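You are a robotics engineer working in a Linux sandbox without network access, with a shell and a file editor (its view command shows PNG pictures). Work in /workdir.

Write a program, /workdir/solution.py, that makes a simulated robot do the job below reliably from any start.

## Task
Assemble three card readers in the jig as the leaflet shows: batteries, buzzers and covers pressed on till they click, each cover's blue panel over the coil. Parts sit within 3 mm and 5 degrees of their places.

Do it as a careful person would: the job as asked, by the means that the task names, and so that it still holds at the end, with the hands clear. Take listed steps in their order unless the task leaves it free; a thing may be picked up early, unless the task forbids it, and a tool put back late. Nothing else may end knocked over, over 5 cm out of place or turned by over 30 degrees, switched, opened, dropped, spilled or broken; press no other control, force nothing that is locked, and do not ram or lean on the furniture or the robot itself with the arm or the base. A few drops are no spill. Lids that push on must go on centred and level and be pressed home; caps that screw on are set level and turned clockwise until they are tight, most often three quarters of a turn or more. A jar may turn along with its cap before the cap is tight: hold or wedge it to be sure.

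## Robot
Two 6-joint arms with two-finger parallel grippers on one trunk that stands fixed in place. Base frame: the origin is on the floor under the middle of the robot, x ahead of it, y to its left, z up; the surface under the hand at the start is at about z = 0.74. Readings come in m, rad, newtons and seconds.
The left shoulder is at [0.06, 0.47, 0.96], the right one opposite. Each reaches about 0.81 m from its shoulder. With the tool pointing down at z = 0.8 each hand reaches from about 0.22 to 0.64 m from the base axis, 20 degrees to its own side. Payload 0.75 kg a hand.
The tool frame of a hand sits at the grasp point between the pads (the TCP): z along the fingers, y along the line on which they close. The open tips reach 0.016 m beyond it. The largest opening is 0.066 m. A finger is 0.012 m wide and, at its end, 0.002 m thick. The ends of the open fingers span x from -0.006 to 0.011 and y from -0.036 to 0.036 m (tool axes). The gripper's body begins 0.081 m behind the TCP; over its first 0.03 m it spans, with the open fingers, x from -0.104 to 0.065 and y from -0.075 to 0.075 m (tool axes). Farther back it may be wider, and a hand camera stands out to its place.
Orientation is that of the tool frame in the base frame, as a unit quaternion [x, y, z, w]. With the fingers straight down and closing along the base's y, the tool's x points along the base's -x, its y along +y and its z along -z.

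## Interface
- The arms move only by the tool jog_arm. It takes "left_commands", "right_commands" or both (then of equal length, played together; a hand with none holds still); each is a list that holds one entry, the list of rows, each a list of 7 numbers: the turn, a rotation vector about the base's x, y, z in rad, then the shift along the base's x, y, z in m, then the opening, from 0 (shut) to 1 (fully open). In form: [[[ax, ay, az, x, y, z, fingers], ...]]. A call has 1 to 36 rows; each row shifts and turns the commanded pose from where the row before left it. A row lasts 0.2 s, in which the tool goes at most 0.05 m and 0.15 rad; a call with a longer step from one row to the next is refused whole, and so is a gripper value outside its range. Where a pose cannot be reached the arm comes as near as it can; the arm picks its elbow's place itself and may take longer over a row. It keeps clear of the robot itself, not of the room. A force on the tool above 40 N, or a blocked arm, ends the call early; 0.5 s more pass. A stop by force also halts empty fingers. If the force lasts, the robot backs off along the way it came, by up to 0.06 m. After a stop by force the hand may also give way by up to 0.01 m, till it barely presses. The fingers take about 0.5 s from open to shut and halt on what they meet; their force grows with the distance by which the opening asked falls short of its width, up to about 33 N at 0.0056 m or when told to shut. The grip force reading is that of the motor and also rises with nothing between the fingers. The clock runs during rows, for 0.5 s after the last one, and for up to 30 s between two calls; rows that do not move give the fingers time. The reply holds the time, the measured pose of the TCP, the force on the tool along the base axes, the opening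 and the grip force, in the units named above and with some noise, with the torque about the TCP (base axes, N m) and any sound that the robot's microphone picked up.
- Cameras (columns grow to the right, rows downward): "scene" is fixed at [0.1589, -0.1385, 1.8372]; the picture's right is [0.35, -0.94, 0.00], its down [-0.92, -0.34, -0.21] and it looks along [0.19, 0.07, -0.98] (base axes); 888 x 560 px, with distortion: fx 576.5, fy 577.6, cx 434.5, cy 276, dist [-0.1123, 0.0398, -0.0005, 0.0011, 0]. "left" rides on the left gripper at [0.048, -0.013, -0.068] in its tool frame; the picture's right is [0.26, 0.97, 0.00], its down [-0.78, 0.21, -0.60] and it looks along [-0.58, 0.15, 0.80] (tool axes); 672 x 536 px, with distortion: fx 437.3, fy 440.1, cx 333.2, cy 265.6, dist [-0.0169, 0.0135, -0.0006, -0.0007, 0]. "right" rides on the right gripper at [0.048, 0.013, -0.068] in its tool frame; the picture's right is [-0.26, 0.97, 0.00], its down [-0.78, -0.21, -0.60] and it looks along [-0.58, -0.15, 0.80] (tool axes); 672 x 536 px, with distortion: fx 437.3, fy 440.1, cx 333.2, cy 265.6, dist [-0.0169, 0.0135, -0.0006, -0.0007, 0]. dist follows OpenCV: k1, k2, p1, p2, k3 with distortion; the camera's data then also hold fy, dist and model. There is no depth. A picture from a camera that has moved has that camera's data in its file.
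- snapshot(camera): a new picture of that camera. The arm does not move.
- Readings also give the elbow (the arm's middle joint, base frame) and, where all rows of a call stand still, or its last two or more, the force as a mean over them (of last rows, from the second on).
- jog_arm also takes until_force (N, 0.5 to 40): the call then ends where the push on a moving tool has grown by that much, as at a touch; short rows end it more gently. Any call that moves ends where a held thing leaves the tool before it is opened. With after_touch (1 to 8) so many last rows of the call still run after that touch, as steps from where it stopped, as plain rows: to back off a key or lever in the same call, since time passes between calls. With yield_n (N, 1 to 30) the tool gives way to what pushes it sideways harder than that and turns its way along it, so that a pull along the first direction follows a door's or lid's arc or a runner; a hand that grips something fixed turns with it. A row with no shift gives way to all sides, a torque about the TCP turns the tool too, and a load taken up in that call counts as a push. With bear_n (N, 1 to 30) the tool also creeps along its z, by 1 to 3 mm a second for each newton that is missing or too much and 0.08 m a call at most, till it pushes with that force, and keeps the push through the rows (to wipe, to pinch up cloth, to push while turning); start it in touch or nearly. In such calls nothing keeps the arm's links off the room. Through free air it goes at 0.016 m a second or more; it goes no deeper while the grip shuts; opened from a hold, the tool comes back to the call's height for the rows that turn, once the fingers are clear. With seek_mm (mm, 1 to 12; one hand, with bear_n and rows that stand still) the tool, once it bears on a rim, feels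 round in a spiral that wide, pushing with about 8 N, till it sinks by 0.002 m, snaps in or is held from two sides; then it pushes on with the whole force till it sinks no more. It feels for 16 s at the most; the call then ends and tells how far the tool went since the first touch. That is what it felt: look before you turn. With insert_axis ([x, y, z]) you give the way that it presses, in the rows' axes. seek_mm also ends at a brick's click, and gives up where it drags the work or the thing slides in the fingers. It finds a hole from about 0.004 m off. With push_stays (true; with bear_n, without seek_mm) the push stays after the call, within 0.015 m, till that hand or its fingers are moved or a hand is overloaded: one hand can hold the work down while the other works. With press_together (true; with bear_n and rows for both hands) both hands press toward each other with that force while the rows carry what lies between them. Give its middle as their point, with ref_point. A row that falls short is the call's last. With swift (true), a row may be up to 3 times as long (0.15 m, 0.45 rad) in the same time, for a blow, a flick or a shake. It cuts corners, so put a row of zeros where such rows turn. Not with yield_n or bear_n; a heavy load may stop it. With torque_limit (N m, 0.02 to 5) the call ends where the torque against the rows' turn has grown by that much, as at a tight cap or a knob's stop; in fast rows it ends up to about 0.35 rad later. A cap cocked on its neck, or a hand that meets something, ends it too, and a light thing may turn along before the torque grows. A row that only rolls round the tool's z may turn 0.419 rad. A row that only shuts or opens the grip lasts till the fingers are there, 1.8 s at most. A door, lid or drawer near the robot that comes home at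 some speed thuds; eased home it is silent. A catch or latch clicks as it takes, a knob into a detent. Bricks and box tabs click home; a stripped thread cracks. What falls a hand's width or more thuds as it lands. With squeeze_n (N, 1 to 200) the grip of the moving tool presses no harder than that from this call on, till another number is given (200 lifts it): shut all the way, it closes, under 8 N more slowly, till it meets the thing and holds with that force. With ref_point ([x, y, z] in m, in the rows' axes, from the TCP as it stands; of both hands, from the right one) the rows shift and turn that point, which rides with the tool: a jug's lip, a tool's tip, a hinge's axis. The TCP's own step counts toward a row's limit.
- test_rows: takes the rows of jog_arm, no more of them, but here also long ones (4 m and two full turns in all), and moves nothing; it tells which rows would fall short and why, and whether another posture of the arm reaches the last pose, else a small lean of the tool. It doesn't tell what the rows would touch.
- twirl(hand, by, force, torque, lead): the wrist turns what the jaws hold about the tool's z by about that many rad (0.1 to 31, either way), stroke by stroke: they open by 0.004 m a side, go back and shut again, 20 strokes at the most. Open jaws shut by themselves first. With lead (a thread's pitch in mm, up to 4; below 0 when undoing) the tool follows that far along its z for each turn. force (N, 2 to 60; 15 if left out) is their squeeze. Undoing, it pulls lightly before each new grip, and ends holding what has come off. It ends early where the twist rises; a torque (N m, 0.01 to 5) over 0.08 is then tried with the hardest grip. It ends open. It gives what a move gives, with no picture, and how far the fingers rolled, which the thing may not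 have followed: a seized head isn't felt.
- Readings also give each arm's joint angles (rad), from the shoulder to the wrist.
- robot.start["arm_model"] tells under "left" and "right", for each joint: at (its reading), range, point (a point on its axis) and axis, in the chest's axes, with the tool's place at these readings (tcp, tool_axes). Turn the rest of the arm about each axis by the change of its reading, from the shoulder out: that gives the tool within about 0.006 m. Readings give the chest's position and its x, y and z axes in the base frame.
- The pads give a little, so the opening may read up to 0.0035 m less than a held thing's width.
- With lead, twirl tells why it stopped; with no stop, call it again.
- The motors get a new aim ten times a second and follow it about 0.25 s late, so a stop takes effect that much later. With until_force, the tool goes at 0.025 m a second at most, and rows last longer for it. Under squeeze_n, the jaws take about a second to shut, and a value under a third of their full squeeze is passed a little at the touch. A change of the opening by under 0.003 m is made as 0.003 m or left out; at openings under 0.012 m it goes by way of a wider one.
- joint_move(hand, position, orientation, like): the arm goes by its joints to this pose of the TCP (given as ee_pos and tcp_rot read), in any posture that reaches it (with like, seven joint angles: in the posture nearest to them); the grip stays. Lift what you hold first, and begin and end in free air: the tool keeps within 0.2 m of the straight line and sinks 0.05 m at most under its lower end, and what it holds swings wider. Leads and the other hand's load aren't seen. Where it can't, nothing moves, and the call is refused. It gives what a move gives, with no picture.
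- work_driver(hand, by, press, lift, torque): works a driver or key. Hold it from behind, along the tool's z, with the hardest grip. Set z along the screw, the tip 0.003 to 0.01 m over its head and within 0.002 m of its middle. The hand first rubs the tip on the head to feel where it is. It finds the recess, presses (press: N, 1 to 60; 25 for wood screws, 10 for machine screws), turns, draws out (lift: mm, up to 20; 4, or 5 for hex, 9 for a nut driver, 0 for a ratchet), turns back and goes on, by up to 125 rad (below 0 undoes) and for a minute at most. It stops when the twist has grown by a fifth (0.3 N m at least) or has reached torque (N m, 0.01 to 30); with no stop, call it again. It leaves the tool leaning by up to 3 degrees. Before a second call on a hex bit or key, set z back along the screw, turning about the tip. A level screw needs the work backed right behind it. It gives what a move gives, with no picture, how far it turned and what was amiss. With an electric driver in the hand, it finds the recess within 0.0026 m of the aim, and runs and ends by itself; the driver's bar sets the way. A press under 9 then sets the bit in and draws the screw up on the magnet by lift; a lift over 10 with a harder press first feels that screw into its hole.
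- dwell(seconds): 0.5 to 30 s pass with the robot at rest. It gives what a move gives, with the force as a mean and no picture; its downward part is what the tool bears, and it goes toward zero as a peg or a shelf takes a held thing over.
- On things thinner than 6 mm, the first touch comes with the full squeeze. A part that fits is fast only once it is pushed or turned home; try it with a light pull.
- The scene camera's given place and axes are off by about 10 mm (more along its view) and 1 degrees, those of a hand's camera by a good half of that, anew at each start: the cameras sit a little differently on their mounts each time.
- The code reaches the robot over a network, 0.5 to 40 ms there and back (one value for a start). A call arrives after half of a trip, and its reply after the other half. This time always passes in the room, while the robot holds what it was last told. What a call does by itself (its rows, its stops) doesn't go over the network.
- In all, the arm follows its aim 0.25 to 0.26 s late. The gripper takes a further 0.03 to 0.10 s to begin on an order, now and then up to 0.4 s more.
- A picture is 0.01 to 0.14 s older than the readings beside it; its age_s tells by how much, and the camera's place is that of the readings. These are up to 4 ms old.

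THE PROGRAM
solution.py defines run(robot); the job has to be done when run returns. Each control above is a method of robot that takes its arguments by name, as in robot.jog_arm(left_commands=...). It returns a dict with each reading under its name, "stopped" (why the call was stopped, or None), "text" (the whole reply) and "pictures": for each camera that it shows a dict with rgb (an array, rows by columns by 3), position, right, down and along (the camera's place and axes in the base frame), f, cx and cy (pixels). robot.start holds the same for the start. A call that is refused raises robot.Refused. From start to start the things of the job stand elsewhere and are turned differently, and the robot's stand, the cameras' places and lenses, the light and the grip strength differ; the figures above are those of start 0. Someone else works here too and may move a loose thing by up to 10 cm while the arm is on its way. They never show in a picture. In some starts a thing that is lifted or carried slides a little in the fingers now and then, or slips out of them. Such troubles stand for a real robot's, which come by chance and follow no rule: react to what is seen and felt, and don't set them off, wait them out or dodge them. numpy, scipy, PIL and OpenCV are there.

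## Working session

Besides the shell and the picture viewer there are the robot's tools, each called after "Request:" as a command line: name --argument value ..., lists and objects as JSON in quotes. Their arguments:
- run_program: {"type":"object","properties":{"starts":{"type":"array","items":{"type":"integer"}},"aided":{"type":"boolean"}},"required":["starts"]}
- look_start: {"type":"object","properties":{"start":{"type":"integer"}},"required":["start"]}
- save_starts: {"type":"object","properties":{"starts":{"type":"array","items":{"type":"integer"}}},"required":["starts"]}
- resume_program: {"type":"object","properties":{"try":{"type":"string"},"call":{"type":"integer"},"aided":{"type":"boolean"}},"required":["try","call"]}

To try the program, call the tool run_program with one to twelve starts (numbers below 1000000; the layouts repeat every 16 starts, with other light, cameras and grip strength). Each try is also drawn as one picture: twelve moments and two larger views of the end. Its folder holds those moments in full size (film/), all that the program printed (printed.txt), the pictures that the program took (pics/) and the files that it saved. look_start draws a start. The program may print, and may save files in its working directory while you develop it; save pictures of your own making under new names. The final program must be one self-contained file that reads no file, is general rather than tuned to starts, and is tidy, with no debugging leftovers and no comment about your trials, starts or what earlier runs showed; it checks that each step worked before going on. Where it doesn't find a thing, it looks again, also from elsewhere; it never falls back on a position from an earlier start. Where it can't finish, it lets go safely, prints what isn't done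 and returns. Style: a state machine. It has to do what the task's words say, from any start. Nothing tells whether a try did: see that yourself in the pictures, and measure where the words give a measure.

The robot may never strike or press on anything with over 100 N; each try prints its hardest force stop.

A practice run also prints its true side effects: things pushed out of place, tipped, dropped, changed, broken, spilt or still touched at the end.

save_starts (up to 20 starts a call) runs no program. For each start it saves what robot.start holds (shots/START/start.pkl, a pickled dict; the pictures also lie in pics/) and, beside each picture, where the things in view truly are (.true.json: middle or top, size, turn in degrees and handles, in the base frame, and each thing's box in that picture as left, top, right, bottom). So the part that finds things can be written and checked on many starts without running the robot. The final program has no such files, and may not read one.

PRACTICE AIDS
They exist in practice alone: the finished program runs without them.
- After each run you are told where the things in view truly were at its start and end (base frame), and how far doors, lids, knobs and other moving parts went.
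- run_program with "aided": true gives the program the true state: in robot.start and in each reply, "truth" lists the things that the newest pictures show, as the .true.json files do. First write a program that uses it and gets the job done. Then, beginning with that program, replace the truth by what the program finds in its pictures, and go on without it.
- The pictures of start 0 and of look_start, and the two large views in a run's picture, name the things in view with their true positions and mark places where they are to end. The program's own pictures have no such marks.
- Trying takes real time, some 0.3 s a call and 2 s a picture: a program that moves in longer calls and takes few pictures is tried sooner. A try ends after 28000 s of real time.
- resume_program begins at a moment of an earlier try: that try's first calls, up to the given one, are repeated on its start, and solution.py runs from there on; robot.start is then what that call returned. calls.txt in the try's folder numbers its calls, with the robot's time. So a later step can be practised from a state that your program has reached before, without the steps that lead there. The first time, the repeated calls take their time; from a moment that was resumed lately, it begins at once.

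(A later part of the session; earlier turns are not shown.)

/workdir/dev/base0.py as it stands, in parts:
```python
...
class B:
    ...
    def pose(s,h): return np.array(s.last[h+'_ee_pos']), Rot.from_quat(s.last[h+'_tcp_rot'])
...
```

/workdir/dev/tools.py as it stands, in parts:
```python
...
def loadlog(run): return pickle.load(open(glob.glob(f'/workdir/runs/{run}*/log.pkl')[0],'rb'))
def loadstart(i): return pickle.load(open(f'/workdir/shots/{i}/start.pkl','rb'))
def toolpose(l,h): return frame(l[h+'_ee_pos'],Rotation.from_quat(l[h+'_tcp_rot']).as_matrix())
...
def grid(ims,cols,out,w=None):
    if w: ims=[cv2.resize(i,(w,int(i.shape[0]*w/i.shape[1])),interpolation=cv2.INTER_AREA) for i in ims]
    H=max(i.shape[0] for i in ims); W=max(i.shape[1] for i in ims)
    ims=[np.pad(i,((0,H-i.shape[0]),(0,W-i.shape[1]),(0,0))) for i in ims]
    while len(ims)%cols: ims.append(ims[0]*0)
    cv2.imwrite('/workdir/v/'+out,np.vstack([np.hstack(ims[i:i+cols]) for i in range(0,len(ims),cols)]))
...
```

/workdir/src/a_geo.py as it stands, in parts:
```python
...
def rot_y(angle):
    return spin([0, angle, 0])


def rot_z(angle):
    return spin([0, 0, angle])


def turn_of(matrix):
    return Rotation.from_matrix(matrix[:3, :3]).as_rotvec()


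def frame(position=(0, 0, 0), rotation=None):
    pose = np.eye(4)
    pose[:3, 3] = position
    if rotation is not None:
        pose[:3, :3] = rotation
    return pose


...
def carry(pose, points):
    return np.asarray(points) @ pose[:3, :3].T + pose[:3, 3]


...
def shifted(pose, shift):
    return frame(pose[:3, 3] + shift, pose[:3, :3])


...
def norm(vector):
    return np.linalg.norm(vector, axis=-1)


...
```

View /workdir/start0/pics/000_scene.png

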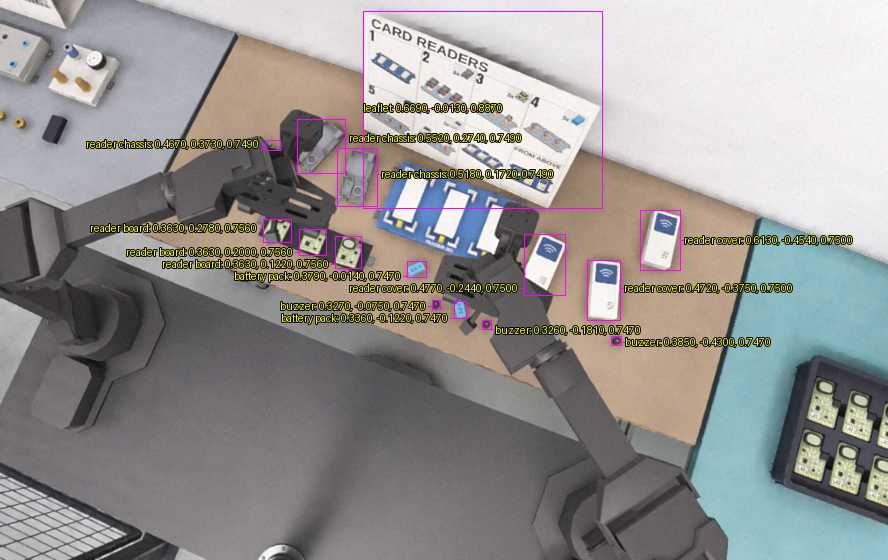

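```bash
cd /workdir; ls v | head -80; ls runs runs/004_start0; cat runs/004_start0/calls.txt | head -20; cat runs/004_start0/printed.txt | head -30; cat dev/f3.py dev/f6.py
```

```text
a.png
b.png
sc0.png
sc1.png
sc2.png
sc3.png
runs:
002_start0
003_start0
004_start0

runs/004_start0:
calls.txt
film
film.png
log.pkl
pics
printed.txt
solution.py
1 1.5 s jog_arm
2 3.9 s jog_arm
3 3.9 s snapshot
4 5.4 s jog_arm
5 5.4 s snapshot
6 5.4 s snapshot
7 7.0 s jog_arm
8 7.0 s snapshot
9 8.5 s jog_arm
10 8.5 s snapshot
11 9.3 s jog_arm
12 9.3 s snapshot
13 10.2 s jog_arm
14 10.2 s snapshot
15 12.2 s jog_arm
16 12.2 s snapshot
17 13.9 s jog_arm
18 13.9 s snapshot
19 14.8 s jog_arm
20 14.9 s snapshot
go right [ 0.3  -0.35  1.  ] err mm [1.2 0.7 1.9] deg [0.34 0.23 0.11] F [4.9, 3.1, 2.3] w 0.066 stop None [] t 1.5
go left [0.4221 0.3614 0.8109] err mm [-0.5 -0.4  6.2] deg [-0.8  -0.34  0.23] F [0.8, -0.4, 3.4] w 0.066 stop None [] t 3.9
go left [0.4625 0.3614 0.8256] err mm [-4.3  2.2  1.3] deg [-0.09 -0.12  0.5 ] F [-10.0, 2.5, 1.7] w 0.066 stop None [] t 5.4
[0.467 0.373 0.749]
go left [0.4221 0.3614 0.8129] err mm [-4.3  0.4 -2.4] deg [-0.57  1.15  0.11] F [7.2, -2.0, -3.0] w 0.066 stop None [] t 7.0
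go left [0.4625 0.3614 0.8276] err mm [-4.6  2.3  0.7] deg [-0.23 -0.23  0.43] F [-9.9, 2.5, 1.8] w 0.066 stop None [] t 8.5
go left [0.4857 0.3644 0.8068] err mm [-3.3 -0.1  2.1] deg [-0.76  0.54  0.29] F [-3.8, 0.5, 3.1] w 0.066 stop None [] t 9.3
go left [0.4257 0.3644 0.8068] err mm [-3.7  2.  -5.5] deg [-0.45  1.13  0.1 ] F [9.4, -2.3, -4.1] w 0.066 stop None [] t 10.2
go left [0.4464 0.3382 0.8049] err mm [-5.   0.7 -5.3] deg [0.14 0.55 0.03] F [9.6, -3.3, -3.8] w 0.066 stop None [] t 12.2
go left [0.4971 0.3339 0.8049] err mm [-5.6  1.7  0.6] deg [ 0.97  0.   -0.4 ] F [-8.6, 3.5, 0.8] w 0.066 stop None [] t 13.9
go left [0.4571 0.3339 0.8049] err mm [-3.8  2.3 -6.4] deg [ 1.22  1.05 -0.16] F [9.7, -3.5, -4.1] w 0.066 stop None [] t 14.8
go left [0.4899 0.3397 0.8049] err mm [-6.7  1.4  1.3] deg [ 1.    0.42 -0.21] F [-8.4, 3.1, 1.8] w 0.066 stop None [] t 16.0
go left [0.4322 0.3936 0.8049] err mm [-3.3  0.2 -4.2] deg [-0.68  1.65  0.08] F [6.8, -2.0, -5.0] w 0.066 stop None [] t 20.6
go left [0.4769 0.4121 0.8049] err mm [-6.  -0.   1.9] deg [-0.73  1.7   0.49] F [-8.4, 1.1, 0.5] w 0.066 stop None [] t 22.3
go left [0.4369 0.4121 0.8049] err mm [-2.3  0.9 -3.3] deg [-0.32  2.59  0.08] F [8.8, -0.8, -3.5] w 0.066 stop None [] t 23.2
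go left [0.4508 0.4653 0.8028] err mm [-4.7 -0.8  2.5] deg [-0.5   1.72 -0.47] F [-5.9, -1.7, 1.8] w 0.066 stop None [] t 24.7
go left [0.3747 0.3568 0.8028] err mm [ 9.6 17.5 -0.5] deg [ -0.84   0.57 -13.72] F [5.5, -0.6, -5.5] w 0.066 stop None [] t 27.8
go left [0.4589 0.1619 0.8049] err mm [ 7.5 19.2  0.2] deg [ -6.2    0.11 -12.17] F [-8.9, 5.7, 1.5] w 0.066 stop None [] t 29.6
go left [0.4989 0.1619 0.8049] err mm [ 7.  20.3 -1.4] deg [ -6.2    0.46 -12.06] F [-10.3, 6.3, 0.8] w 0.066 stop None [] t 30.6
go left [0.4257 0.1558 0.8028] err mm [ 9.1 19.7 -8.8] deg [ -0.11   1.06 -13.31] F [6.0, -5.8, -5.2] w 0.066 stop None [] t 31.9
go left [0.4739 0.2065 0.8042] err mm [ 7.2 19.2  0.9] deg [ -2.92   3.68 -13.12] F [-8.1, 3.6, 2.2] w 0.066 stop None [] t 33.8
go left [0.45 0.2  0.92] err mm [11.3 18.7 -6.6] deg [ -1.8    1.33 -13.65] F [9.0, -4.7, -1.0] w 0.066 stop None [] t 35.6
go left [0.6  0.13 0.84] err mm [ 5.2 20.5 -5.1] deg [  4.15   0.5  -12.9 ] F [-6.9, 5.2, 3.6] w 0.066 stop None [] t 37.1
go left [0.45 0.2  0.92] err mm [11.7 17.  -5.3] deg [ -1.66   1.19 -13.87] F [8.8, -5.2, -2.9] w 0.066 stop None [] t 38.7
go left [0.3  0.35 0.95] err mm [14.5 14.7  3.5] deg [ -6.43  -0.23 -12.17] F [7.0, -2.6, -0.3] w 0.066 stop None [] t 40.5
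go right [ 0.45 -0.2   0.95] err mm [-4.5 -1.2 -0.9] deg [0.36 0.84 0.1 ] F [-5.1, -4.7, -0.9] w 0.066 stop None [] t 42.2
go right [ 0.655 -0.17   0.945] err mm [-3.4  0.1 -4.1] deg [-0.12  1.13  0.55] F [-8.7, -6.6, 0.9] w 0.066 stop None [] t 43.9
go right [ 0.655 -0.16   0.98 ] err mm [-0.2 -0.8 -6.2] deg [-0.15  0.76  0.39] F [-8.7, -5.3, -1.7] w 0.066 stop None [] t 44.9
go right [ 0.45 -0.2   0.95] err mm [ 2.   2.  -5.8] deg [-0.01  0.7   0.26] F [6.7, 4.8, -0.7] w 0.066 stop None [] t 46.7
exec(open('/workdir/dev/tools.py').read())
P0=dict(xa=5,xb=-4.85,sa=0.15,sb=0.25,t=1.5,st=0.45,ca=-0.04,cb=0)
def fingers(p,w):
    s=Shape(); Lg=62
    for sg in (1,-1):
        def sec(d):
            o=np.array([[p['xb']-p['sb']*d,w/2],[p['xa']+p['sa']*d,w/2],[p['xa']+(p['sa']-p['ca'])*d,w/2+p['t']+p['st']*d],[p['xb']-(p['sb']-p['cb'])*d,w/2+p['t']+p['st']*d]])
            return o if sg>0 else (o*[1,-1])[::-1]
        s.prism('finger',sec(Lg),16-Lg,16,sec(0))
    return s.done()
def rough(v,M,shape):
    g=cv2.GaussianBlur(v.rgb.max(2).astype(np.float32),(0,0),1.5); dark=np.clip((np.percentile(g,70)*0.5-g)/15,-1,1)[::4,::4]
    best=None
    for dz in np.arange(-24,25,4):
      for dx in np.arange(-18,19,3):
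        for dy in np.arange(-18,19,3):
            pose=shifted(inv(M),np.array([dx,dy,dz])*MM); m=np.zeros(dark.shape,np.uint8)
            for c in shape.corners: cv2.fillConvexPoly(m,cv2.convexHull((v.pixels(carry(pose,c))/4*8).astype(np.int32)),1,8,3)
            sc=dark[:100][m[:100]>0].sum()
            if best is None or sc>best[0]: best=(sc,pose)
    return best[1]
if __name__=='__main__':
  views=[];poses=[];Ms=[]; sh=fingers(P0,66)
  for i in range(16):
    s=loadstart(i)
    for h in ('left','right'):
        v=View(s['pictures'][h]); M=inv(toolpose(s,h))@v.given; pose=rough(v,M,sh)
        for reach in (24,12,12,6,4):
            o=Outline(v,[(sh,pose)],0); f,n,w=o.match(v,pose,reach); w=w*o.open_air
            for it in range(3):
                m,J=edge_terms(v,pose,o.points,f,n); J=J[:,:3]; ww=w/(1+(m/(0.3*reach))**2)**1.5
                pose=pose@step(np.r_[-np.linalg.solve(J.T@(J*ww[:,None])+np.eye(3)*1e4,J.T@(ww*m)),0,0,0])
        views.append(v); poses.append(pose); Ms.append(M)
  P,poses=bundle(lambda p:fingers(p,66),P0,['xb','sa','sb','t','st'],views,poses,(10,8,6,4,3,3,3),anchor=([inv(M) for M in Ms],[.05]*3+[0.1*DEG]*3),air=True)
  print(P)
  D=np.array([np.r_[(inv(p)[:3,3]-M[:3,3])*1e3,(p[:3,3]-inv(M)[:3,3])*1e3,turn_of(p@M)/DEG] for p,M in zip(poses,Ms)])
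  print(D[:4]); print(D[::2].mean(0),D[1::2].mean(0)); print(np.median(D,0),D.std(0))
  sh=fingers(P,66); pickle.dump((P,poses),open('dev/fing.pkl','wb'))
  grid([draw(views[k],[(views[k].pixels(carry(poses[k],Outline(views[k],[(sh,poses[k])],0).points)),(0,255,0))],1) for k in (0,1,2,3,12,13)],3,'a.png',w=600)
exec(open('/workdir/dev/tools.py').read())
P0=dict(xa=5,xb=-4.7,sa=0.2,sb=0.37,t=1.0,st=0.44,si=0.1,y0=0,sai=0.3)
def fingers(p,w):
    s=Shape(); Lg=50
    for sg in (1,-1):
        def sec(d):
            yi=w/2+p['y0']+p['si']*d; yo=w/2+p['y0']+p['t']+p['st']*d
            o=np.array([[p['xb']-p['sb']*d,yi],[p['xa']+p['sa']*d,yi],[p['xa']+p['sa']*d,yo],[p['xb']-p['sb']*d,yo]])
            return o if sg>0 else (o*[1,-1])[::-1]
        s.prism('finger',sec(Lg),16-Lg,16,sec(0))
    return s.done()
_,poses=pickle.load(open('dev/fing.pkl','rb'))
views=[];Ms=[]
for i in range(16):
    s=loadstart(i)
    for h in ('left','right'):
        v=View(s['pictures'][h]); views.append(v); Ms.append(inv(toolpose(s,h))@v.given)
an=([inv(M) for M in Ms],[.05]*3+[0.2*DEG]*3)
P,poses=bundle(lambda p:fingers(p,66),P0,[],views,poses,(12,8,6),anchor=an,air=True)
P,poses=bundle(lambda p:fingers(p,66),P0,['xb','sa','sb','t','st','si'],views,poses,(6,4,3,3,2),anchor=an,air=True,prior=0.05)
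D=np.array([np.r_[(inv(p)[:3,3]-M[:3,3])*1e3,(p[:3,3]-inv(M)[:3,3])*1e3,turn_of(M@p)/DEG] for p,M in zip(poses,Ms)])
print(D[:4]); print(D[::2].mean(0),D[1::2].mean(0)); print(np.median(D,0),D.std(0))
sh=fingers(P,66); pickle.dump((P,poses),open('dev/fing2.pkl','wb'))
ims=[draw(views[k],[(views[k].pixels(carry(poses[k],Outline(views[k],[(sh,poses[k])],0).points)),(0,255,0))],1) for k in (0,1,12)]
L=loadlog('003')
for i in (42,43,44):
    v=View(L[i]['reply']['pictures']['right']); sh=fingers(P,L[i]['last']['right_gripper_width']*1e3); o=Outline(v,[(sh,poses[1])],0)
    f,n,w=o.match(v,poses[1],4); m,J=edge_terms(v,poses[1],o.points,f,n); print(np.percentile(np.abs(m[(w>.3)&o.open_air]),[25,50,75]))
    ims.append(draw(v,[(v.pixels(carry(poses[1],o.points)),(0,255,0))],1))
grid(ims,3,'a.png',w=520)
```

```bash
cd /workdir; cat > dev/m1.py <<'E'
exec(open('/workdir/dev/tools.py').read())
L=loadlog('003'); L4=loadlog('004')
ims=[]
for l,i in ((L4,1),(L,12),(L,19),(L,27),(L,32),(L,35)):
    h=l[i]['cam']; ims.append(np.ascontiguousarray(l[i]['reply']['pictures'][h]['rgb'][::-1,::-1,::-1]))
grid(ims,3,'a.png',w=560)
E
python dev/m1.py
```

```text
(no output)
```

View /workdir/v/a.png

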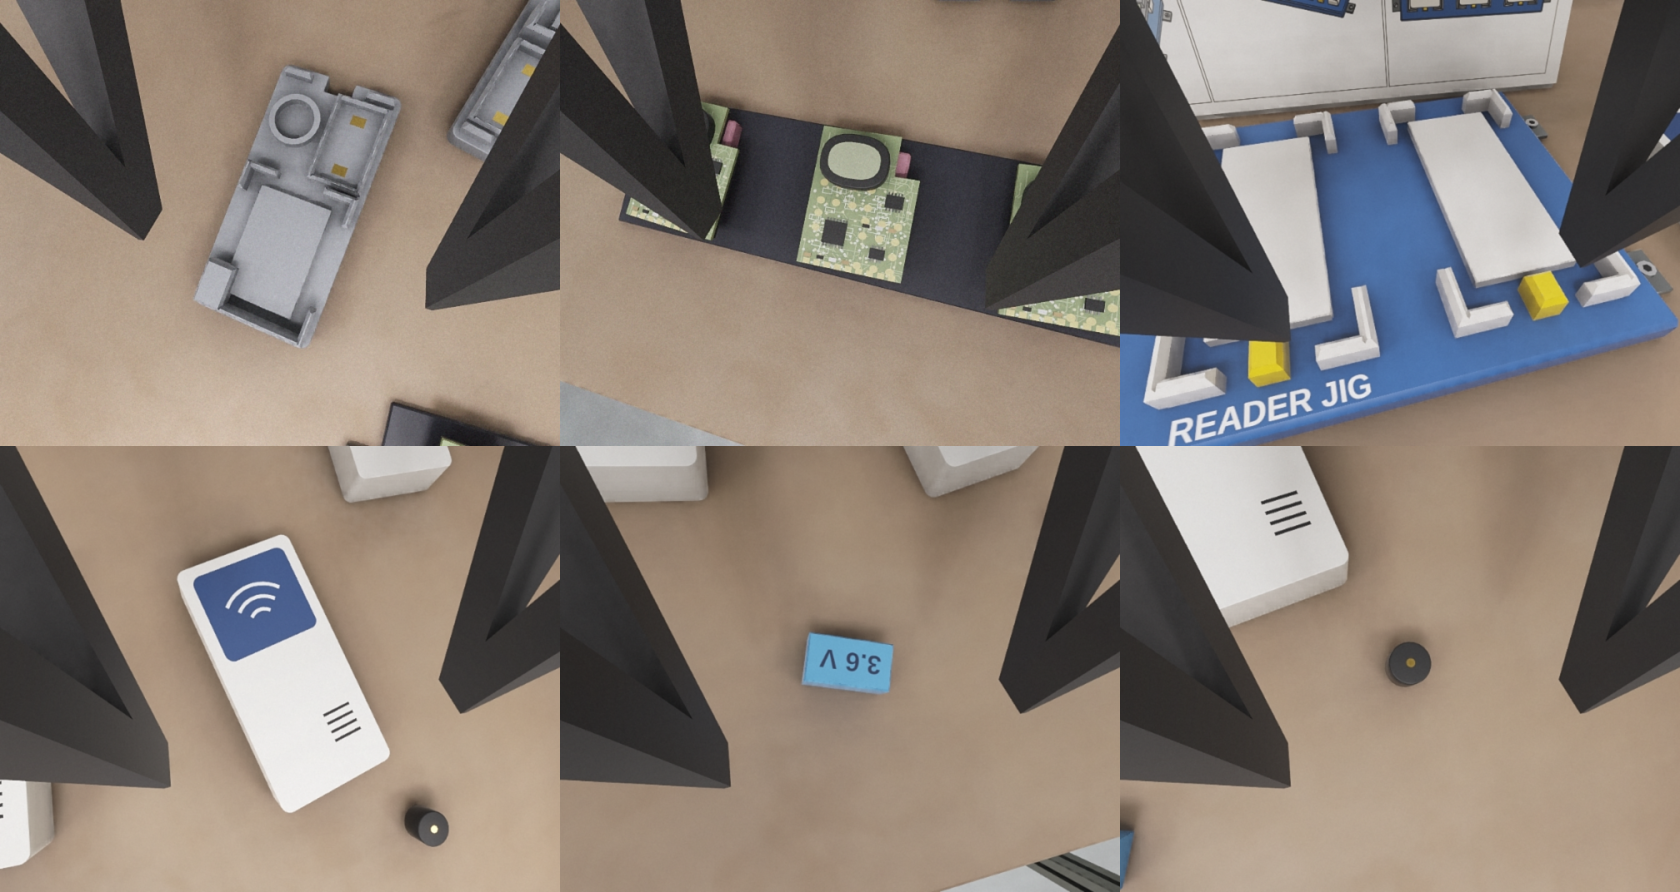

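```bash
cd /workdir; cat > src/e_kin.py <<'E'


# -------------------------------------------------------------- kinematics

UPPER_ARM = np.array([0.0596, 0.0, 0.3])
FOREARM, HAND_LENGTH = 0.3, 0.1997
UPPER_LENGTH, UPPER_BEND = norm(UPPER_ARM), np.arctan2(UPPER_ARM[0], UPPER_ARM[2])
JOINT_SLOTS = [0, 1, 3, 4, 5, 6]
JOINT_SIGNS = {'left': np.array([-1, 1, 1, -1, 1, -1]), 'right': np.ones(6)}
JOINT_LOW = np.array([-3.0, -1.75, 0.44, -2.9, 0.3, -2.98])
JOINT_HIGH = np.array([3.0, 1.17, 3.0, 2.9, 2.13, 2.98])


class Kinematics:
    """One arm: waist, shoulder, elbow and a spherical wrist."""

    def __init__(self, shoulder):
        self.shoulder = np.array(shoulder, float)

    def links(self, joints):
        """The tool's pose, and a point on and the direction of each joint's axis."""
        waist = rot_z(joints[0])
        upper, fore = waist @ rot_y(joints[1]), waist @ rot_y(joints[1] + joints[2])
        hand = fore @ rot_z(joints[3]) @ rot_y(joints[4])
        elbow = self.shoulder + upper @ UPPER_ARM
        wrist = elbow + FOREARM * fore[:, 2]
        tool = frame(wrist + HAND_LENGTH * hand[:, 2], hand @ rot_z(joints[5]))
        points = np.array([self.shoulder, self.shoulder, elbow, wrist, wrist, wrist])
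        return tool, points, np.array([UP, waist[:, 1], waist[:, 1], fore[:, 2], hand[:, 1], hand[:, 2]])

    def tool(self, joints):
        return self.links(joints)[0]

    def jacobian(self, joints, point=None):
        """Velocity of a point that rides with the tool, and the tool's spin, per joint; base axes."""
        tool, points, axes = self.links(joints)
        return np.vstack([np.cross(axes, (tool[:3, 3] if point is None else point) - points).T, axes.T])

    def solve(self, pose):
        """The joints for a pose of the tool, elbow up; out of reach, the elbow is straight."""
        reach = pose[:3, 3] - HAND_LENGTH * pose[:3, 2] - self.shoulder
        waist, distance = np.arctan2(reach[1], reach[0]), norm(reach)
        cosine = (distance ** 2 - UPPER_LENGTH ** 2 - FOREARM ** 2) / (2 * UPPER_LENGTH * FOREARM)
        bend = np.arccos(np.clip(cosine, -1, 1))
        lean = np.arctan2(np.hypot(*reach[:2]), reach[2])
        shoulder = lean - np.arctan2(FOREARM * np.sin(bend), UPPER_LENGTH + FOREARM * np.cos(bend)) - UPPER_BEND
        elbow = bend + UPPER_BEND
        wrist = (rot_z(waist) @ rot_y(shoulder + elbow)).T @ pose[:3, :3]
        return np.array([waist, shoulder, elbow, np.arctan2(wrist[1, 2], wrist[0, 2]),
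                         np.arccos(np.clip(wrist[2, 2], -1, 1)), np.arctan2(wrist[2, 1], -wrist[2, 0])])

    def reaches(self, pose):
        joints = self.solve(pose)
        return bool(np.all((joints > JOINT_LOW) & (joints < JOINT_HIGH)))


def hand_down(yaw=0.0, pitch=0.0):
    """Fingers down and the camera toward -x; leaned so that they point toward +x by `pitch`, then turned by `yaw`."""
    return rot_z(yaw) @ rot_y(np.pi - pitch)
E
cat > dev/k1.py <<'E'
exec(open('/workdir/dev/tools.py').read())
for i in range(16):
    s=loadstart(i); T=json.load(open(f'/workdir/shots/{i}/pics/000_scene.true.json'))
    T=T if isinstance(T,list) else list(T.values())[0]
    lf=[t for t in T if t['name']=='leaflet']
    out=[]
    for h in ('left','right'):
        sh=np.array(s['arm_model'][h]['point'][1])+s['chest position']; K=Kinematics([0.06,0.47 if h=='left' else -0.47,0.96])
        q=np.array(s[h+'_joint angles'])[JOINT_SLOTS]*JOINT_SIGNS[h]; P=toolpose(s,h)
        out+= [sh, (K.tool(q)[:3,3]-P[:3,3])*1e3, np.abs(K.solve(P)-q).max().round(4)]
    print(i,*out, {k:v for k,v in lf[0].items() if k not in('box','name')} if lf else None)
print(s['arm_model']['left']); print({k:v for k,v in s.items() if k not in('pictures','arm_model','text')})
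E
python dev/k1.py
```

```text
Traceback (most recent call last):
  File "/workdir/dev/k1.py", line 5, in <module>
    lf=[t for t in T if t['name']=='leaflet']
                   ^
TypeError: 'float' object is not iterable
```

```bash
cd /workdir; head -c 700 shots/0/pics/000_scene.true.json; echo; sed -i "s/T=T if isinstance(T,list) else list(T.values())\[0\]/T=[v for v in T.values() if isinstance(v,list)][0]/" dev/k1.py; python dev/k1.py
```

```text
{"time_s": 0.0, "things": [{"name": "reader chassis", "centre": [0.518, 0.172, 0.749], "size": [0.054, 0.112, 0.018], "yaw": -83.0, "tilt": 0, "foot_top_z": [0.74, 0.758], "box": [337, 148, 377, 206]}, {"name": "reader board", "centre": [0.363, 0.278, 0.756], "size": [0.042, 0.056, 0.01], "yaw": -93.0, "tilt": 0, "foot_top_z": [0.751, 0.761], "box": [263, 219, 291, 242]}, {"name": "reader chassis", "centre": [0.552, 0.274, 0.749], "size": [0.054, 0.112, 0.018], "yaw": -108.0, "tilt": 0, "foot_top_z": [0.74, 0.758], "box": [297, 119, 345, 173]}, {"name": "reader board", "centre": [0.363, 0.2, 0.756], "size": [0.042, 0.056, 0.01], "yaw": -88.0, "tilt": 0, "foot_top_z": [0.751, 0.761], "box": [
0 [0.06 0.47 0.96] [-0.391  0.114  0.021] 0.0008 [ 0.06 -0.47  0.96] [-0.308  0.531 -0.491] 0.0022 {'centre': [0.669, -0.013, 0.887], 'size': [0.42, 0.121, 0.295], 'yaw': -94.0, 'tilt': 0, 'foot_top_z': [0.74, 1.035]}
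1 [0.06 0.47 0.96] [-0.401 -0.123 -0.265] 0.0029 [ 0.06 -0.47  0.96] [ 0.078 -0.13   0.102] 0.0007 {'centre': [0.685, 0.058, 0.887], 'size': [0.42, 0.121, 0.295], 'yaw': -89.0, 'tilt': 0, 'foot_top_z': [0.74, 1.035]}
2 [0.06 0.47 0.96] [-0.117  0.116  0.145] 0.0018 [ 0.06 -0.47  0.96] [-0.454  0.525  0.444] 0.0018 {'centre': [0.682, 0.06, 0.887], 'size': [0.42, 0.121, 0.295], 'yaw': -90.0, 'tilt': 0, 'foot_top_z': [0.74, 1.035]}
3 [0.06 0.47 0.96] [ 0.168 -0.454  0.444] 0.0021 [ 0.06 -0.47  0.96] [-0.316  0.399  0.359] 0.0016 {'centre': [0.666, 0.025, 0.887], 'size': [0.42, 0.121, 0.295], 'yaw': -89.0, 'tilt': 0, 'foot_top_z': [0.74, 1.035]}
4 [0.06 0.47 0.96] [-0.126  0.343 -0.118] 0.0014 [ 0.06 -0.47  0.96] [ 0.064 -0.287  0.153] 0.0006 {'centre': [0.722, -0.071, 0.887], 'size': [0.42, 0.121, 0.295], 'yaw': -88.0, 'tilt': 0, 'foot_top_z': [0.74, 1.035]}
5 [0.06 0.47 0.96] [-0.212  0.204 -0.511] 0.0035 [ 0.06 -0.47  0.96] [ 0.23  -0.299 -0.2  ] 0.0024 {'centre': [0.687, -0.097, 0.887], 'size': [0.42, 0.121, 0.295], 'yaw': -90.0, 'tilt': 0, 'foot_top_z': [0.74, 1.035]}
6 [0.06 0.47 0.96] [ 0.51  -0.049 -0.09 ] 0.0029 [ 0.06 -0.47  0.96] [-0.14  -0.276 -0.214] 0.0019 {'centre': [0.611, -0.088, 0.887], 'size': [0.42, 0.121, 0.295], 'yaw': -90.0, 'tilt': 0, 'foot_top_z': [0.74, 1.035]}
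7 [0.06 0.47 0.96] [-0.301 -0.158 -0.423] 0.0012 [ 0.06 -0.47  0.96] [-0.395 -0.011 -0.673] 0.0024 {'centre': [0.672, -0.104, 0.887], 'size': [0.42, 0.121, 0.295], 'yaw': -87.0, 'tilt': 0, 'foot_top_z': [0.74, 1.035]}
8 [0.06 0.47 0.96] [ 0.054 -0.048  0.238] 0.0019 [ 0.06 -0.47  0.96] [-0.134  0.171  0.253] 0.002 {'centre': [0.613, 0.06, 0.887], 'size': [0.42, 0.121, 0.295], 'yaw': -89.0, 'tilt': 0, 'foot_top_z': [0.74, 1.035]}
9 [0.06 0.47 0.96] [ 0.075 -0.308  0.375] 0.0034 [ 0.06 -0.47  0.96] [-0.073 -0.23   0.104] 0.0017 {'centre': [0.675, -0.003, 0.887], 'size': [0.42, 0.121, 0.295], 'yaw': -89.0, 'tilt': 0, 'foot_top_z': [0.74, 1.035]}
10 [0.06 0.47 0.96] [ 0.039 -0.426  0.288] 0.0013 [ 0.06 -0.47  0.96] [-0.166  0.125 -0.023] 0.0023 {'centre': [0.627, 0.028, 0.887], 'size': [0.42, 0.121, 0.295], 'yaw': -93.0, 'tilt': 0, 'foot_top_z': [0.74, 1.035]}
11 [0.06 0.47 0.96] [-0.058  0.306 -0.287] 0.0013 [ 0.06 -0.47  0.96] [ 0.162 -0.285 -0.043] 0.0013 {'centre': [0.732, -0.14, 0.887], 'size': [0.42, 0.121, 0.295], 'yaw': -90.0, 'tilt': 0, 'foot_top_z': [0.74, 1.035]}
12 [0.06 0.47 0.96] [-0.01  -0.437  0.334] 0.0031 [ 0.06 -0.47  0.96] [ 0.58  -0.185  0.495] 0.0017 {'centre': [0.632, -0.09, 0.887], 'size': [0.42, 0.121, 0.295], 'yaw': -90.0, 'tilt': 0, 'foot_top_z': [0.74, 1.035]}
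13 [0.06 0.47 0.96] [-0.015 -0.121 -0.513] 0.0018 [ 0.06 -0.47  0.96] [-0.128  0.229 -0.101] 0.0019 {'centre': [0.688, 0.041, 0.887], 'size': [0.42, 0.121, 0.295], 'yaw': -90.0, 'tilt': 0, 'foot_top_z': [0.74, 1.035]}
14 [0.06 0.47 0.96] [ 0.111  0.018 -0.261] 0.0013 [ 0.06 -0.47  0.96] [ 0.574 -0.347  0.942] 0.0033 {'centre': [0.729, -0.058, 0.887], 'size': [0.42, 0.121, 0.295], 'yaw': -91.0, 'tilt': 0, 'foot_top_z': [0.74, 1.035]}
15 [0.06 0.47 0.96] [ 0.054 -0.354 -0.529] 0.0021 [ 0.06 -0.47  0.96] [-0.148  0.077 -0.157] 0.0011 {'centre': [0.673, -0.041, 0.887], 'size': [0.42, 0.121, 0.295], 'yaw': -88.0, 'tilt': 0, 'foot_top_z': [0.74, 1.035]}
{'at': [0.72012, 0.18082, 0.0, 1.56015, 0.00035, 1.41616, 0.71611], 'range': [[-3.05433, 3.05433], [-1.81514, 1.22173], [0.0, 0.0], [0.03491, 3.10669], [-3.05433, 3.05433], [-1.8326, 2.19911], [-3.05433, 3.05433]], 'point': [[0.06, 0.47, -0.048], [0.06, 0.47, 0.0], [0.06, 0.47, 0.0], [0.1446, 0.3958, 0.2844], [0.2928, 0.2658, 0.2505], [0.3669, 0.2008, 0.2336], [0.3656, 0.2019, 0.1289]], 'axis': [[0.0, 0.0, -1.0], [0.6594, 0.7518, 0.0], [0.0, 0.0, 0.0], [0.6594, 0.7518, 0.0], [-0.7409, 0.6499, 0.1693], [0.6594, 0.7518, -0.0004], [0.0119, -0.0099, 0.9999]], 'slides': [False, False, False, False, False, False, False], 'tcp': [0.3646, 0.2028, 0.0339], 'tool_axes': [[-0.9999, 0.0031, 0.0111], [0.0032, 0.9999, 0.0099], [-0.0111, 0.0099, -0.9999]]}
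{'stopped': None, 't': 0.0, 'left_ee_pos': [0.3645, 0.2027, 0.994], 'left_tcp_rot': [0.002, 1.0, 0.005, -0.005], 'left_force': [-0.4, 0.4, -0.1], 'left_torque': [0.05, -0.02, 0.0], 'left_gripper_width': 0.0661, 'left_grip_force': 0.0, 'left_joint angles': [0.721, 0.182, 0.0, 1.56, 0.0, 1.415, 0.716], 'left_elbow': [0.1449, 0.3961, 1.2441], 'right_ee_pos': [0.337, -0.1027, 1.0138], 'right_tcp_rot': [-0.003, 1.0, -0.007, -0.005], 'right_force': [0.7, -0.6, 0.0], 'right_torque': [0.03, 0.0, -0.01], 'right_gripper_width': 0.0661, 'right_grip_force': 0.0, 'right_joint angles': [0.925, 0.368, 0.0, 1.22, 0.0, 1.571, 0.92], 'right_elbow': [0.1579, -0.3389, 1.218], 'chest position': [0.0, -0.0001, 0.96], 'chest axes': [[1.0, 0.0, 0.0], [0.0, 1.0, 0.0], [0.0, 0.0, 1.0]]}
```

```bash
cd /workdir; cat > dev/base1.py <<'E'

import pickle, time, os
class X:
    def __init__(s, robot):
        s.r=robot; s.last=robot.start; s.log=[]; s.K={h:Kinematics([0.06,y,0.96]) for h,y in (('left',.47),('right',-.47))}
        s.cmd={h:s.K[h].solve(s.pose(h)) for h in s.K}; s.g={'left':1.0,'right':1.0}
        s.rec('start',None,robot.start)
    def pose(s,h): return frame(s.last[h+'_ee_pos'],Rotation.from_quat(s.last[h+'_tcp_rot']).as_matrix())
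    def rec(s,kind,h,r,**k):
        s.log.append(dict(kind=kind,hand=h,reply={a:b for a,b in r.items() if a!='arm_model'},cmd={a:b.copy() for a,b in s.cmd.items()},wall=time.time(),**k))
    def jm(s,h,P):
        s.last=s.r.joint_move(hand=h,position=P[:3,3].tolist(),orientation=Rotation.from_matrix(P[:3,:3]).as_quat().tolist()); s.cmd[h]=s.K[h].solve(P); s.rec('jm',h,s.last)
    def rows(s,h,q,nmin=1):
        K=s.K[h]; n=nmin
        while True:
            P=[K.tool(s.cmd[h]+(q-s.cmd[h])*k/n) for k in range(n+1)]
            R=np.array([np.r_[turn_of(b[:3,:3]@a[:3,:3].T),b[:3,3]-a[:3,3],s.g[h]] for a,b in zip(P,P[1:])])
            if norm(R[:,:3]).max()<0.145 and norm(R[:,3:6]).max()<0.045: return R
            n+=1
    def goq(s,h,q,nmin=1,still=0,**k):
        R=s.rows(h,q,nmin).tolist()+[[0]*6+[s.g[h]]]*still
        s.last=s.r.jog_arm(**{h+'_commands':[R]},**k); s.cmd[h]=np.array(q); s.rec('jog',h,s.last,n=len(R))
        if s.last['stopped'] or any('reach' in a for a in s.last): print('!!',s.last['text'])
    def go(s,h,P,**k): s.goq(h,s.K[h].solve(P),**k)
    def snap(s,h,tag=''):
        r=s.r.snapshot(camera=h); s.rec('snap',h,r,last=s.last,tag=tag); return r
    def save(s): pickle.dump(s.log,open('log.pkl','wb'))
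CAM={'left':(np.array([0.0473,-0.0128,-0.0675]),np.array([-0.5763,0.1525,0.8028])),'right':(np.array([0.0473,0.0127,-0.0687]),np.array([-0.5763,-0.1535,0.8027]))}
E
cat > dev/e4.py <<'E'
def run(robot):
    x=X(robot); rng=np.random.default_rng(5)
    lf=[t for t in robot.start['truth'] if t['name']=='leaflet'][0]['centre']; J=np.array([lf[0]-0.165,lf[1],0.755])
    sg={'left':1,'right':-1}; park={h:frame([0.3,0.40*sg[h],1.0],hand_down()) for h in sg}
    for h in sg: x.jm(h,park[h])
    for h in sg:
        K=x.K[h]
        x.go(h,frame([0.42,0.16*sg[h],0.86],hand_down(0,0.2))); q0=x.cmd[h].copy()
        for k in list(range(1,7))+list(range(5,-7,-1))+list(range(-5,1)):
            x.goq(h,q0+k*np.array([.003,.003,.005,.008,.008,.008]))
        for i in range(16):
            x.goq(h,q0+rng.normal(size=6)*np.array([.003,.003,.005,.008,.008,.008])*4)
            if i%5==0:
                x.last=robot.dwell(seconds=3); x.rec('dwell',h,x.last)
        n=0
        while n<16:
            flip=n>=11
            R=hand_down(rng.uniform(-1.0,0.5)*sg[h],rng.uniform(-0.25,0.5) if not flip else 0)
            if flip: R=hand_down(rng.uniform(-0.7,0.1)*sg[h],rng.uniform(0.3,0.7))@rot_z(np.pi)
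            tgt=J+[rng.uniform(-.05,.02),sg[h]*rng.uniform(0,.1),0]; c,a=CAM[h]
            P=frame(tgt-rng.uniform(.15,.28)*R@a-R@c,R)
            hs=carry(P,[[-.111,0,-.1166],[.065,0,-.07],[0,0,.016]])
            if not K.reaches(P) or P[2,3]<0.81 or (hs[:,0]>J[0]+0.07+0.25*(hs[:,2]-0.74)).any(): continue
            q=K.solve(P)
            if q[2]<0.52: continue
            if n==11: x.go(h,frame([0.32,0.2*sg[h],0.95],hand_down(0,0.3))); q1=x.cmd[h].copy(); q1[5]=q[5]; x.goq(h,q1)
            if n>11 and abs(q[5]-x.cmd[h][5])>2: continue
            x.goq(h,q); x.snap(h); n+=1
            if n%3==0:
                d=np.sign(rng.normal(size=6))*np.array([.02,.015,.03,.05,.05,.05])
                x.goq(h,q+d); x.goq(h,q); x.snap(h); x.goq(h,q-d); x.goq(h,q); x.snap(h)
        x.go(h,shifted(K.tool(x.cmd[h]),[-0.08,0,0.06])); x.go(h,park[h])
    x.save()
E
cat src/a_geo.py src/e_kin.py dev/base1.py dev/e4.py > solution.py
```

```text
(no output)
```

Request:
run_program --starts '[1,6,14]' --aided true

```text
start 1: the program ran to its end; ended at 204 s after 224 calls; force stops 0; side effects: none; picture: runs/005_start1/film.png
truly, at the start (base frame, m): reader chassis middle [0.518, 0.267, 0.749], turned -90.0 degrees; reader board middle [0.363, 0.378, 0.756], turned -93.0 degrees; reader chassis middle [0.483, 0.368, 0.749], turned -95.0 degrees; reader board middle [0.363, 0.3, 0.756], turned -88.0 degrees; reader chassis middle [0.559, 0.546, 0.749], turned 1.0 degrees; reader board middle [0.366, 0.223, 0.756], turned -85.0 degrees; battery pack middle [0.267, 0.079, 0.747], turned 162.0 degrees; buzzer middle [0.318, 0.044, 0.747], turned 108.0 degrees; reader cover middle [0.509, -0.177, 0.75], turned -76.0 degrees; battery pack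 middle [0.375, 0.12, 0.747], turned 39.0 degrees; buzzer middle [0.579, -0.346, 0.747], turned -68.0 degrees; reader cover middle [0.327, -0.109, 0.75], turned 72.0 degrees; battery pack middle [0.585, -0.266, 0.747], turned 100.0 degrees; buzzer middle [0.427, -0.296, 0.747], turned -155.0 degrees; reader cover middle [0.387, -0.392, 0.75], turned 35.0 degrees; leaflet middle [0.685, 0.058, 0.887], turned -89.0 degrees
truly, at the end (base frame, m): reader chassis middle [0.518, 0.267, 0.749], turned -90.0 degrees; reader board middle [0.363, 0.378, 0.756], turned -93.0 degrees; reader chassis middle [0.483, 0.368, 0.749], turned -95.0 degrees; reader board middle [0.363, 0.3, 0.756], turned -88.0 degrees; reader chassis middle [0.559, 0.546, 0.749], turned 1.0 degrees; reader board middle [0.366, 0.223, 0.756], turned -85.0 degrees; battery pack middle [0.267, 0.079, 0.747], turned 162.0 degrees; buzzer middle [0.318, 0.044, 0.747], turned 108.0 degrees; reader cover middle [0.509, -0.177, 0.75], turned -76.0 degrees; battery pack middle [0.318, 0.116, 0.747], turned 42.0 degrees; buzzer middle [0.579, -0.346, 0.747], turned -68.0 degrees; reader cover middle [0.327, -0.109, 0.75], turned 72.0 degrees; battery pack middle [0.585, -0.266, 0.747], turned 100.0 degrees; buzzer middle [0.427, -0.296, 0.747], turned -155.0 degrees; reader cover middle [0.387, -0.392, 0.75], turned 35.0 degrees; untested board middle [0.41, -0.746, 0.777], turned -90.0 degrees

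start 6: the program ran to its end; ended at 196 s after 224 calls; force stops 0; side effects: none; picture: runs/005_start6/film.png
truly, at the start (base frame, m): reader chassis middle [0.47, 0.144, 0.749], turned 55.0 degrees; reader board middle [0.313, 0.228, 0.756], turned -93.0 degrees; reader chassis middle [0.299, 0.351, 0.749], turned 164.0 degrees; reader board middle [0.313, 0.15, 0.756], turned -88.0 degrees; reader chassis middle [0.421, 0.303, 0.749], turned -7.0 degrees; reader board middle [0.313, 0.072, 0.756], turned -86.0 degrees; battery pack middle [0.321, -0.085, 0.747], turned -140.0 degrees; buzzer middle [0.392, -0.394, 0.747], turned -101.0 degrees; reader cover middle [0.339, -0.336, 0.75], turned -92.0 degrees; battery pack middle [0.341, -0.469, 0.747], turned -46.0 degrees; buzzer middle [0.59, -0.37, 0.747], turned -172.0 degrees; reader cover middle [0.46, -0.385, 0.75], turned -8.0 degrees; battery pack middle [0.31, -0.224, 0.747], turned -135.0 degrees; buzzer middle [0.26, -0.118, 0.747], turned -178.0 degrees; reader cover middle [0.442, -0.571, 0.75], turned 33.0 degrees; leaflet middle [0.611, -0.088, 0.887], turned -90.0 degrees
truly, at the end (base frame, m): reader chassis middle [0.47, 0.144, 0.749], turned 55.0 degrees; reader board middle [0.313, 0.228, 0.756], turned -93.0 degrees; reader chassis middle [0.299, 0.351, 0.749], turned 164.0 degrees; reader board middle [0.313, 0.15, 0.756], turned -88.0 degrees; reader chassis middle [0.421, 0.303, 0.749], turned -7.0 degrees; reader board middle [0.313, 0.072, 0.756], turned -86.0 degrees; battery pack middle [0.321, -0.085, 0.747], turned -140.0 degrees; buzzer middle [0.392, -0.394, 0.747], turned -101.0 degrees; reader cover middle [0.339, -0.336, 0.75], turned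 -92.0 degrees; battery pack middle [0.341, -0.469, 0.747], turned -46.0 degrees; buzzer middle [0.59, -0.37, 0.747], turned -172.0 degrees; reader cover middle [0.46, -0.385, 0.75], turned -8.0 degrees; battery pack middle [0.31, -0.224, 0.747], turned -135.0 degrees; buzzer middle [0.26, -0.118, 0.747], turned -178.0 degrees; reader cover middle [0.442, -0.571, 0.75], turned 33.0 degrees

start 14: the program ran to its end; ended at 206 s after 224 calls; force stops 0; side effects: none; picture: runs/005_start14/film.png
truly, at the start (base frame, m): reader chassis middle [0.537, 0.119, 0.749], turned -80.0 degrees; reader board middle [0.413, 0.228, 0.756], turned -93.0 degrees; reader chassis middle [0.555, 0.223, 0.749], turned -115.0 degrees; reader board middle [0.413, 0.15, 0.756], turned -88.0 degrees; reader chassis middle [0.536, 0.383, 0.749], turned 37.0 degrees; reader board middle [0.415, 0.071, 0.756], turned -89.0 degrees; battery pack middle [0.448, -0.211, 0.747], turned -89.0 degrees; buzzer middle [0.338, -0.044, 0.747], turned -162.0 degrees; reader cover middle [0.581, -0.294, 0.75], turned -77.0 degrees; battery pack middle [0.362, -0.113, 0.747], turned 86.0 degrees; buzzer middle [0.343, -0.303, 0.747], turned 6.0 degrees; reader cover middle [0.713, -0.346, 0.75], turned -163.0 degrees; battery pack middle [0.458, -0.052, 0.747], turned 47.0 degrees; buzzer middle [0.409, -0.251, 0.747], turned -144.0 degrees; reader cover middle [0.5, -0.52, 0.75], turned 18.0 degrees; leaflet middle [0.729, -0.058, 0.887], turned -91.0 degrees
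truly, at the end (base frame, m): reader chassis middle [0.537, 0.119, 0.749], turned -80.0 degrees; reader board middle [0.413, 0.228, 0.756], turned -93.0 degrees; reader chassis middle [0.555, 0.223, 0.749], turned -115.0 degrees; reader board middle [0.413, 0.15, 0.756], turned -88.0 degrees; reader chassis middle [0.536, 0.383, 0.749], turned 37.0 degrees; reader board middle [0.415, 0.071, 0.756], turned -89.0 degrees; battery pack middle [0.448, -0.211, 0.747], turned -89.0 degrees; buzzer middle [0.338, -0.044, 0.747], turned -162.0 degrees; reader cover middle [0.581, -0.294, 0.75], turned -77.0 degrees; battery pack middle [0.362, -0.113, 0.747], turned 86.0 degrees; buzzer middle [0.343, -0.303, 0.747], turned 6.0 degrees; reader cover middle [0.713, -0.346, 0.75], turned -163.0 degrees; battery pack middle [0.458, -0.052, 0.747], turned 47.0 degrees; buzzer middle [0.409, -0.251, 0.747], turned -144.0 degrees; reader cover middle [0.5, -0.52, 0.75], turned 18.0 degrees
```

```bash
ls /workdir/runs
```

```text
002_start0
003_start0
004_start0
005_start1
005_start14
005_start6
```

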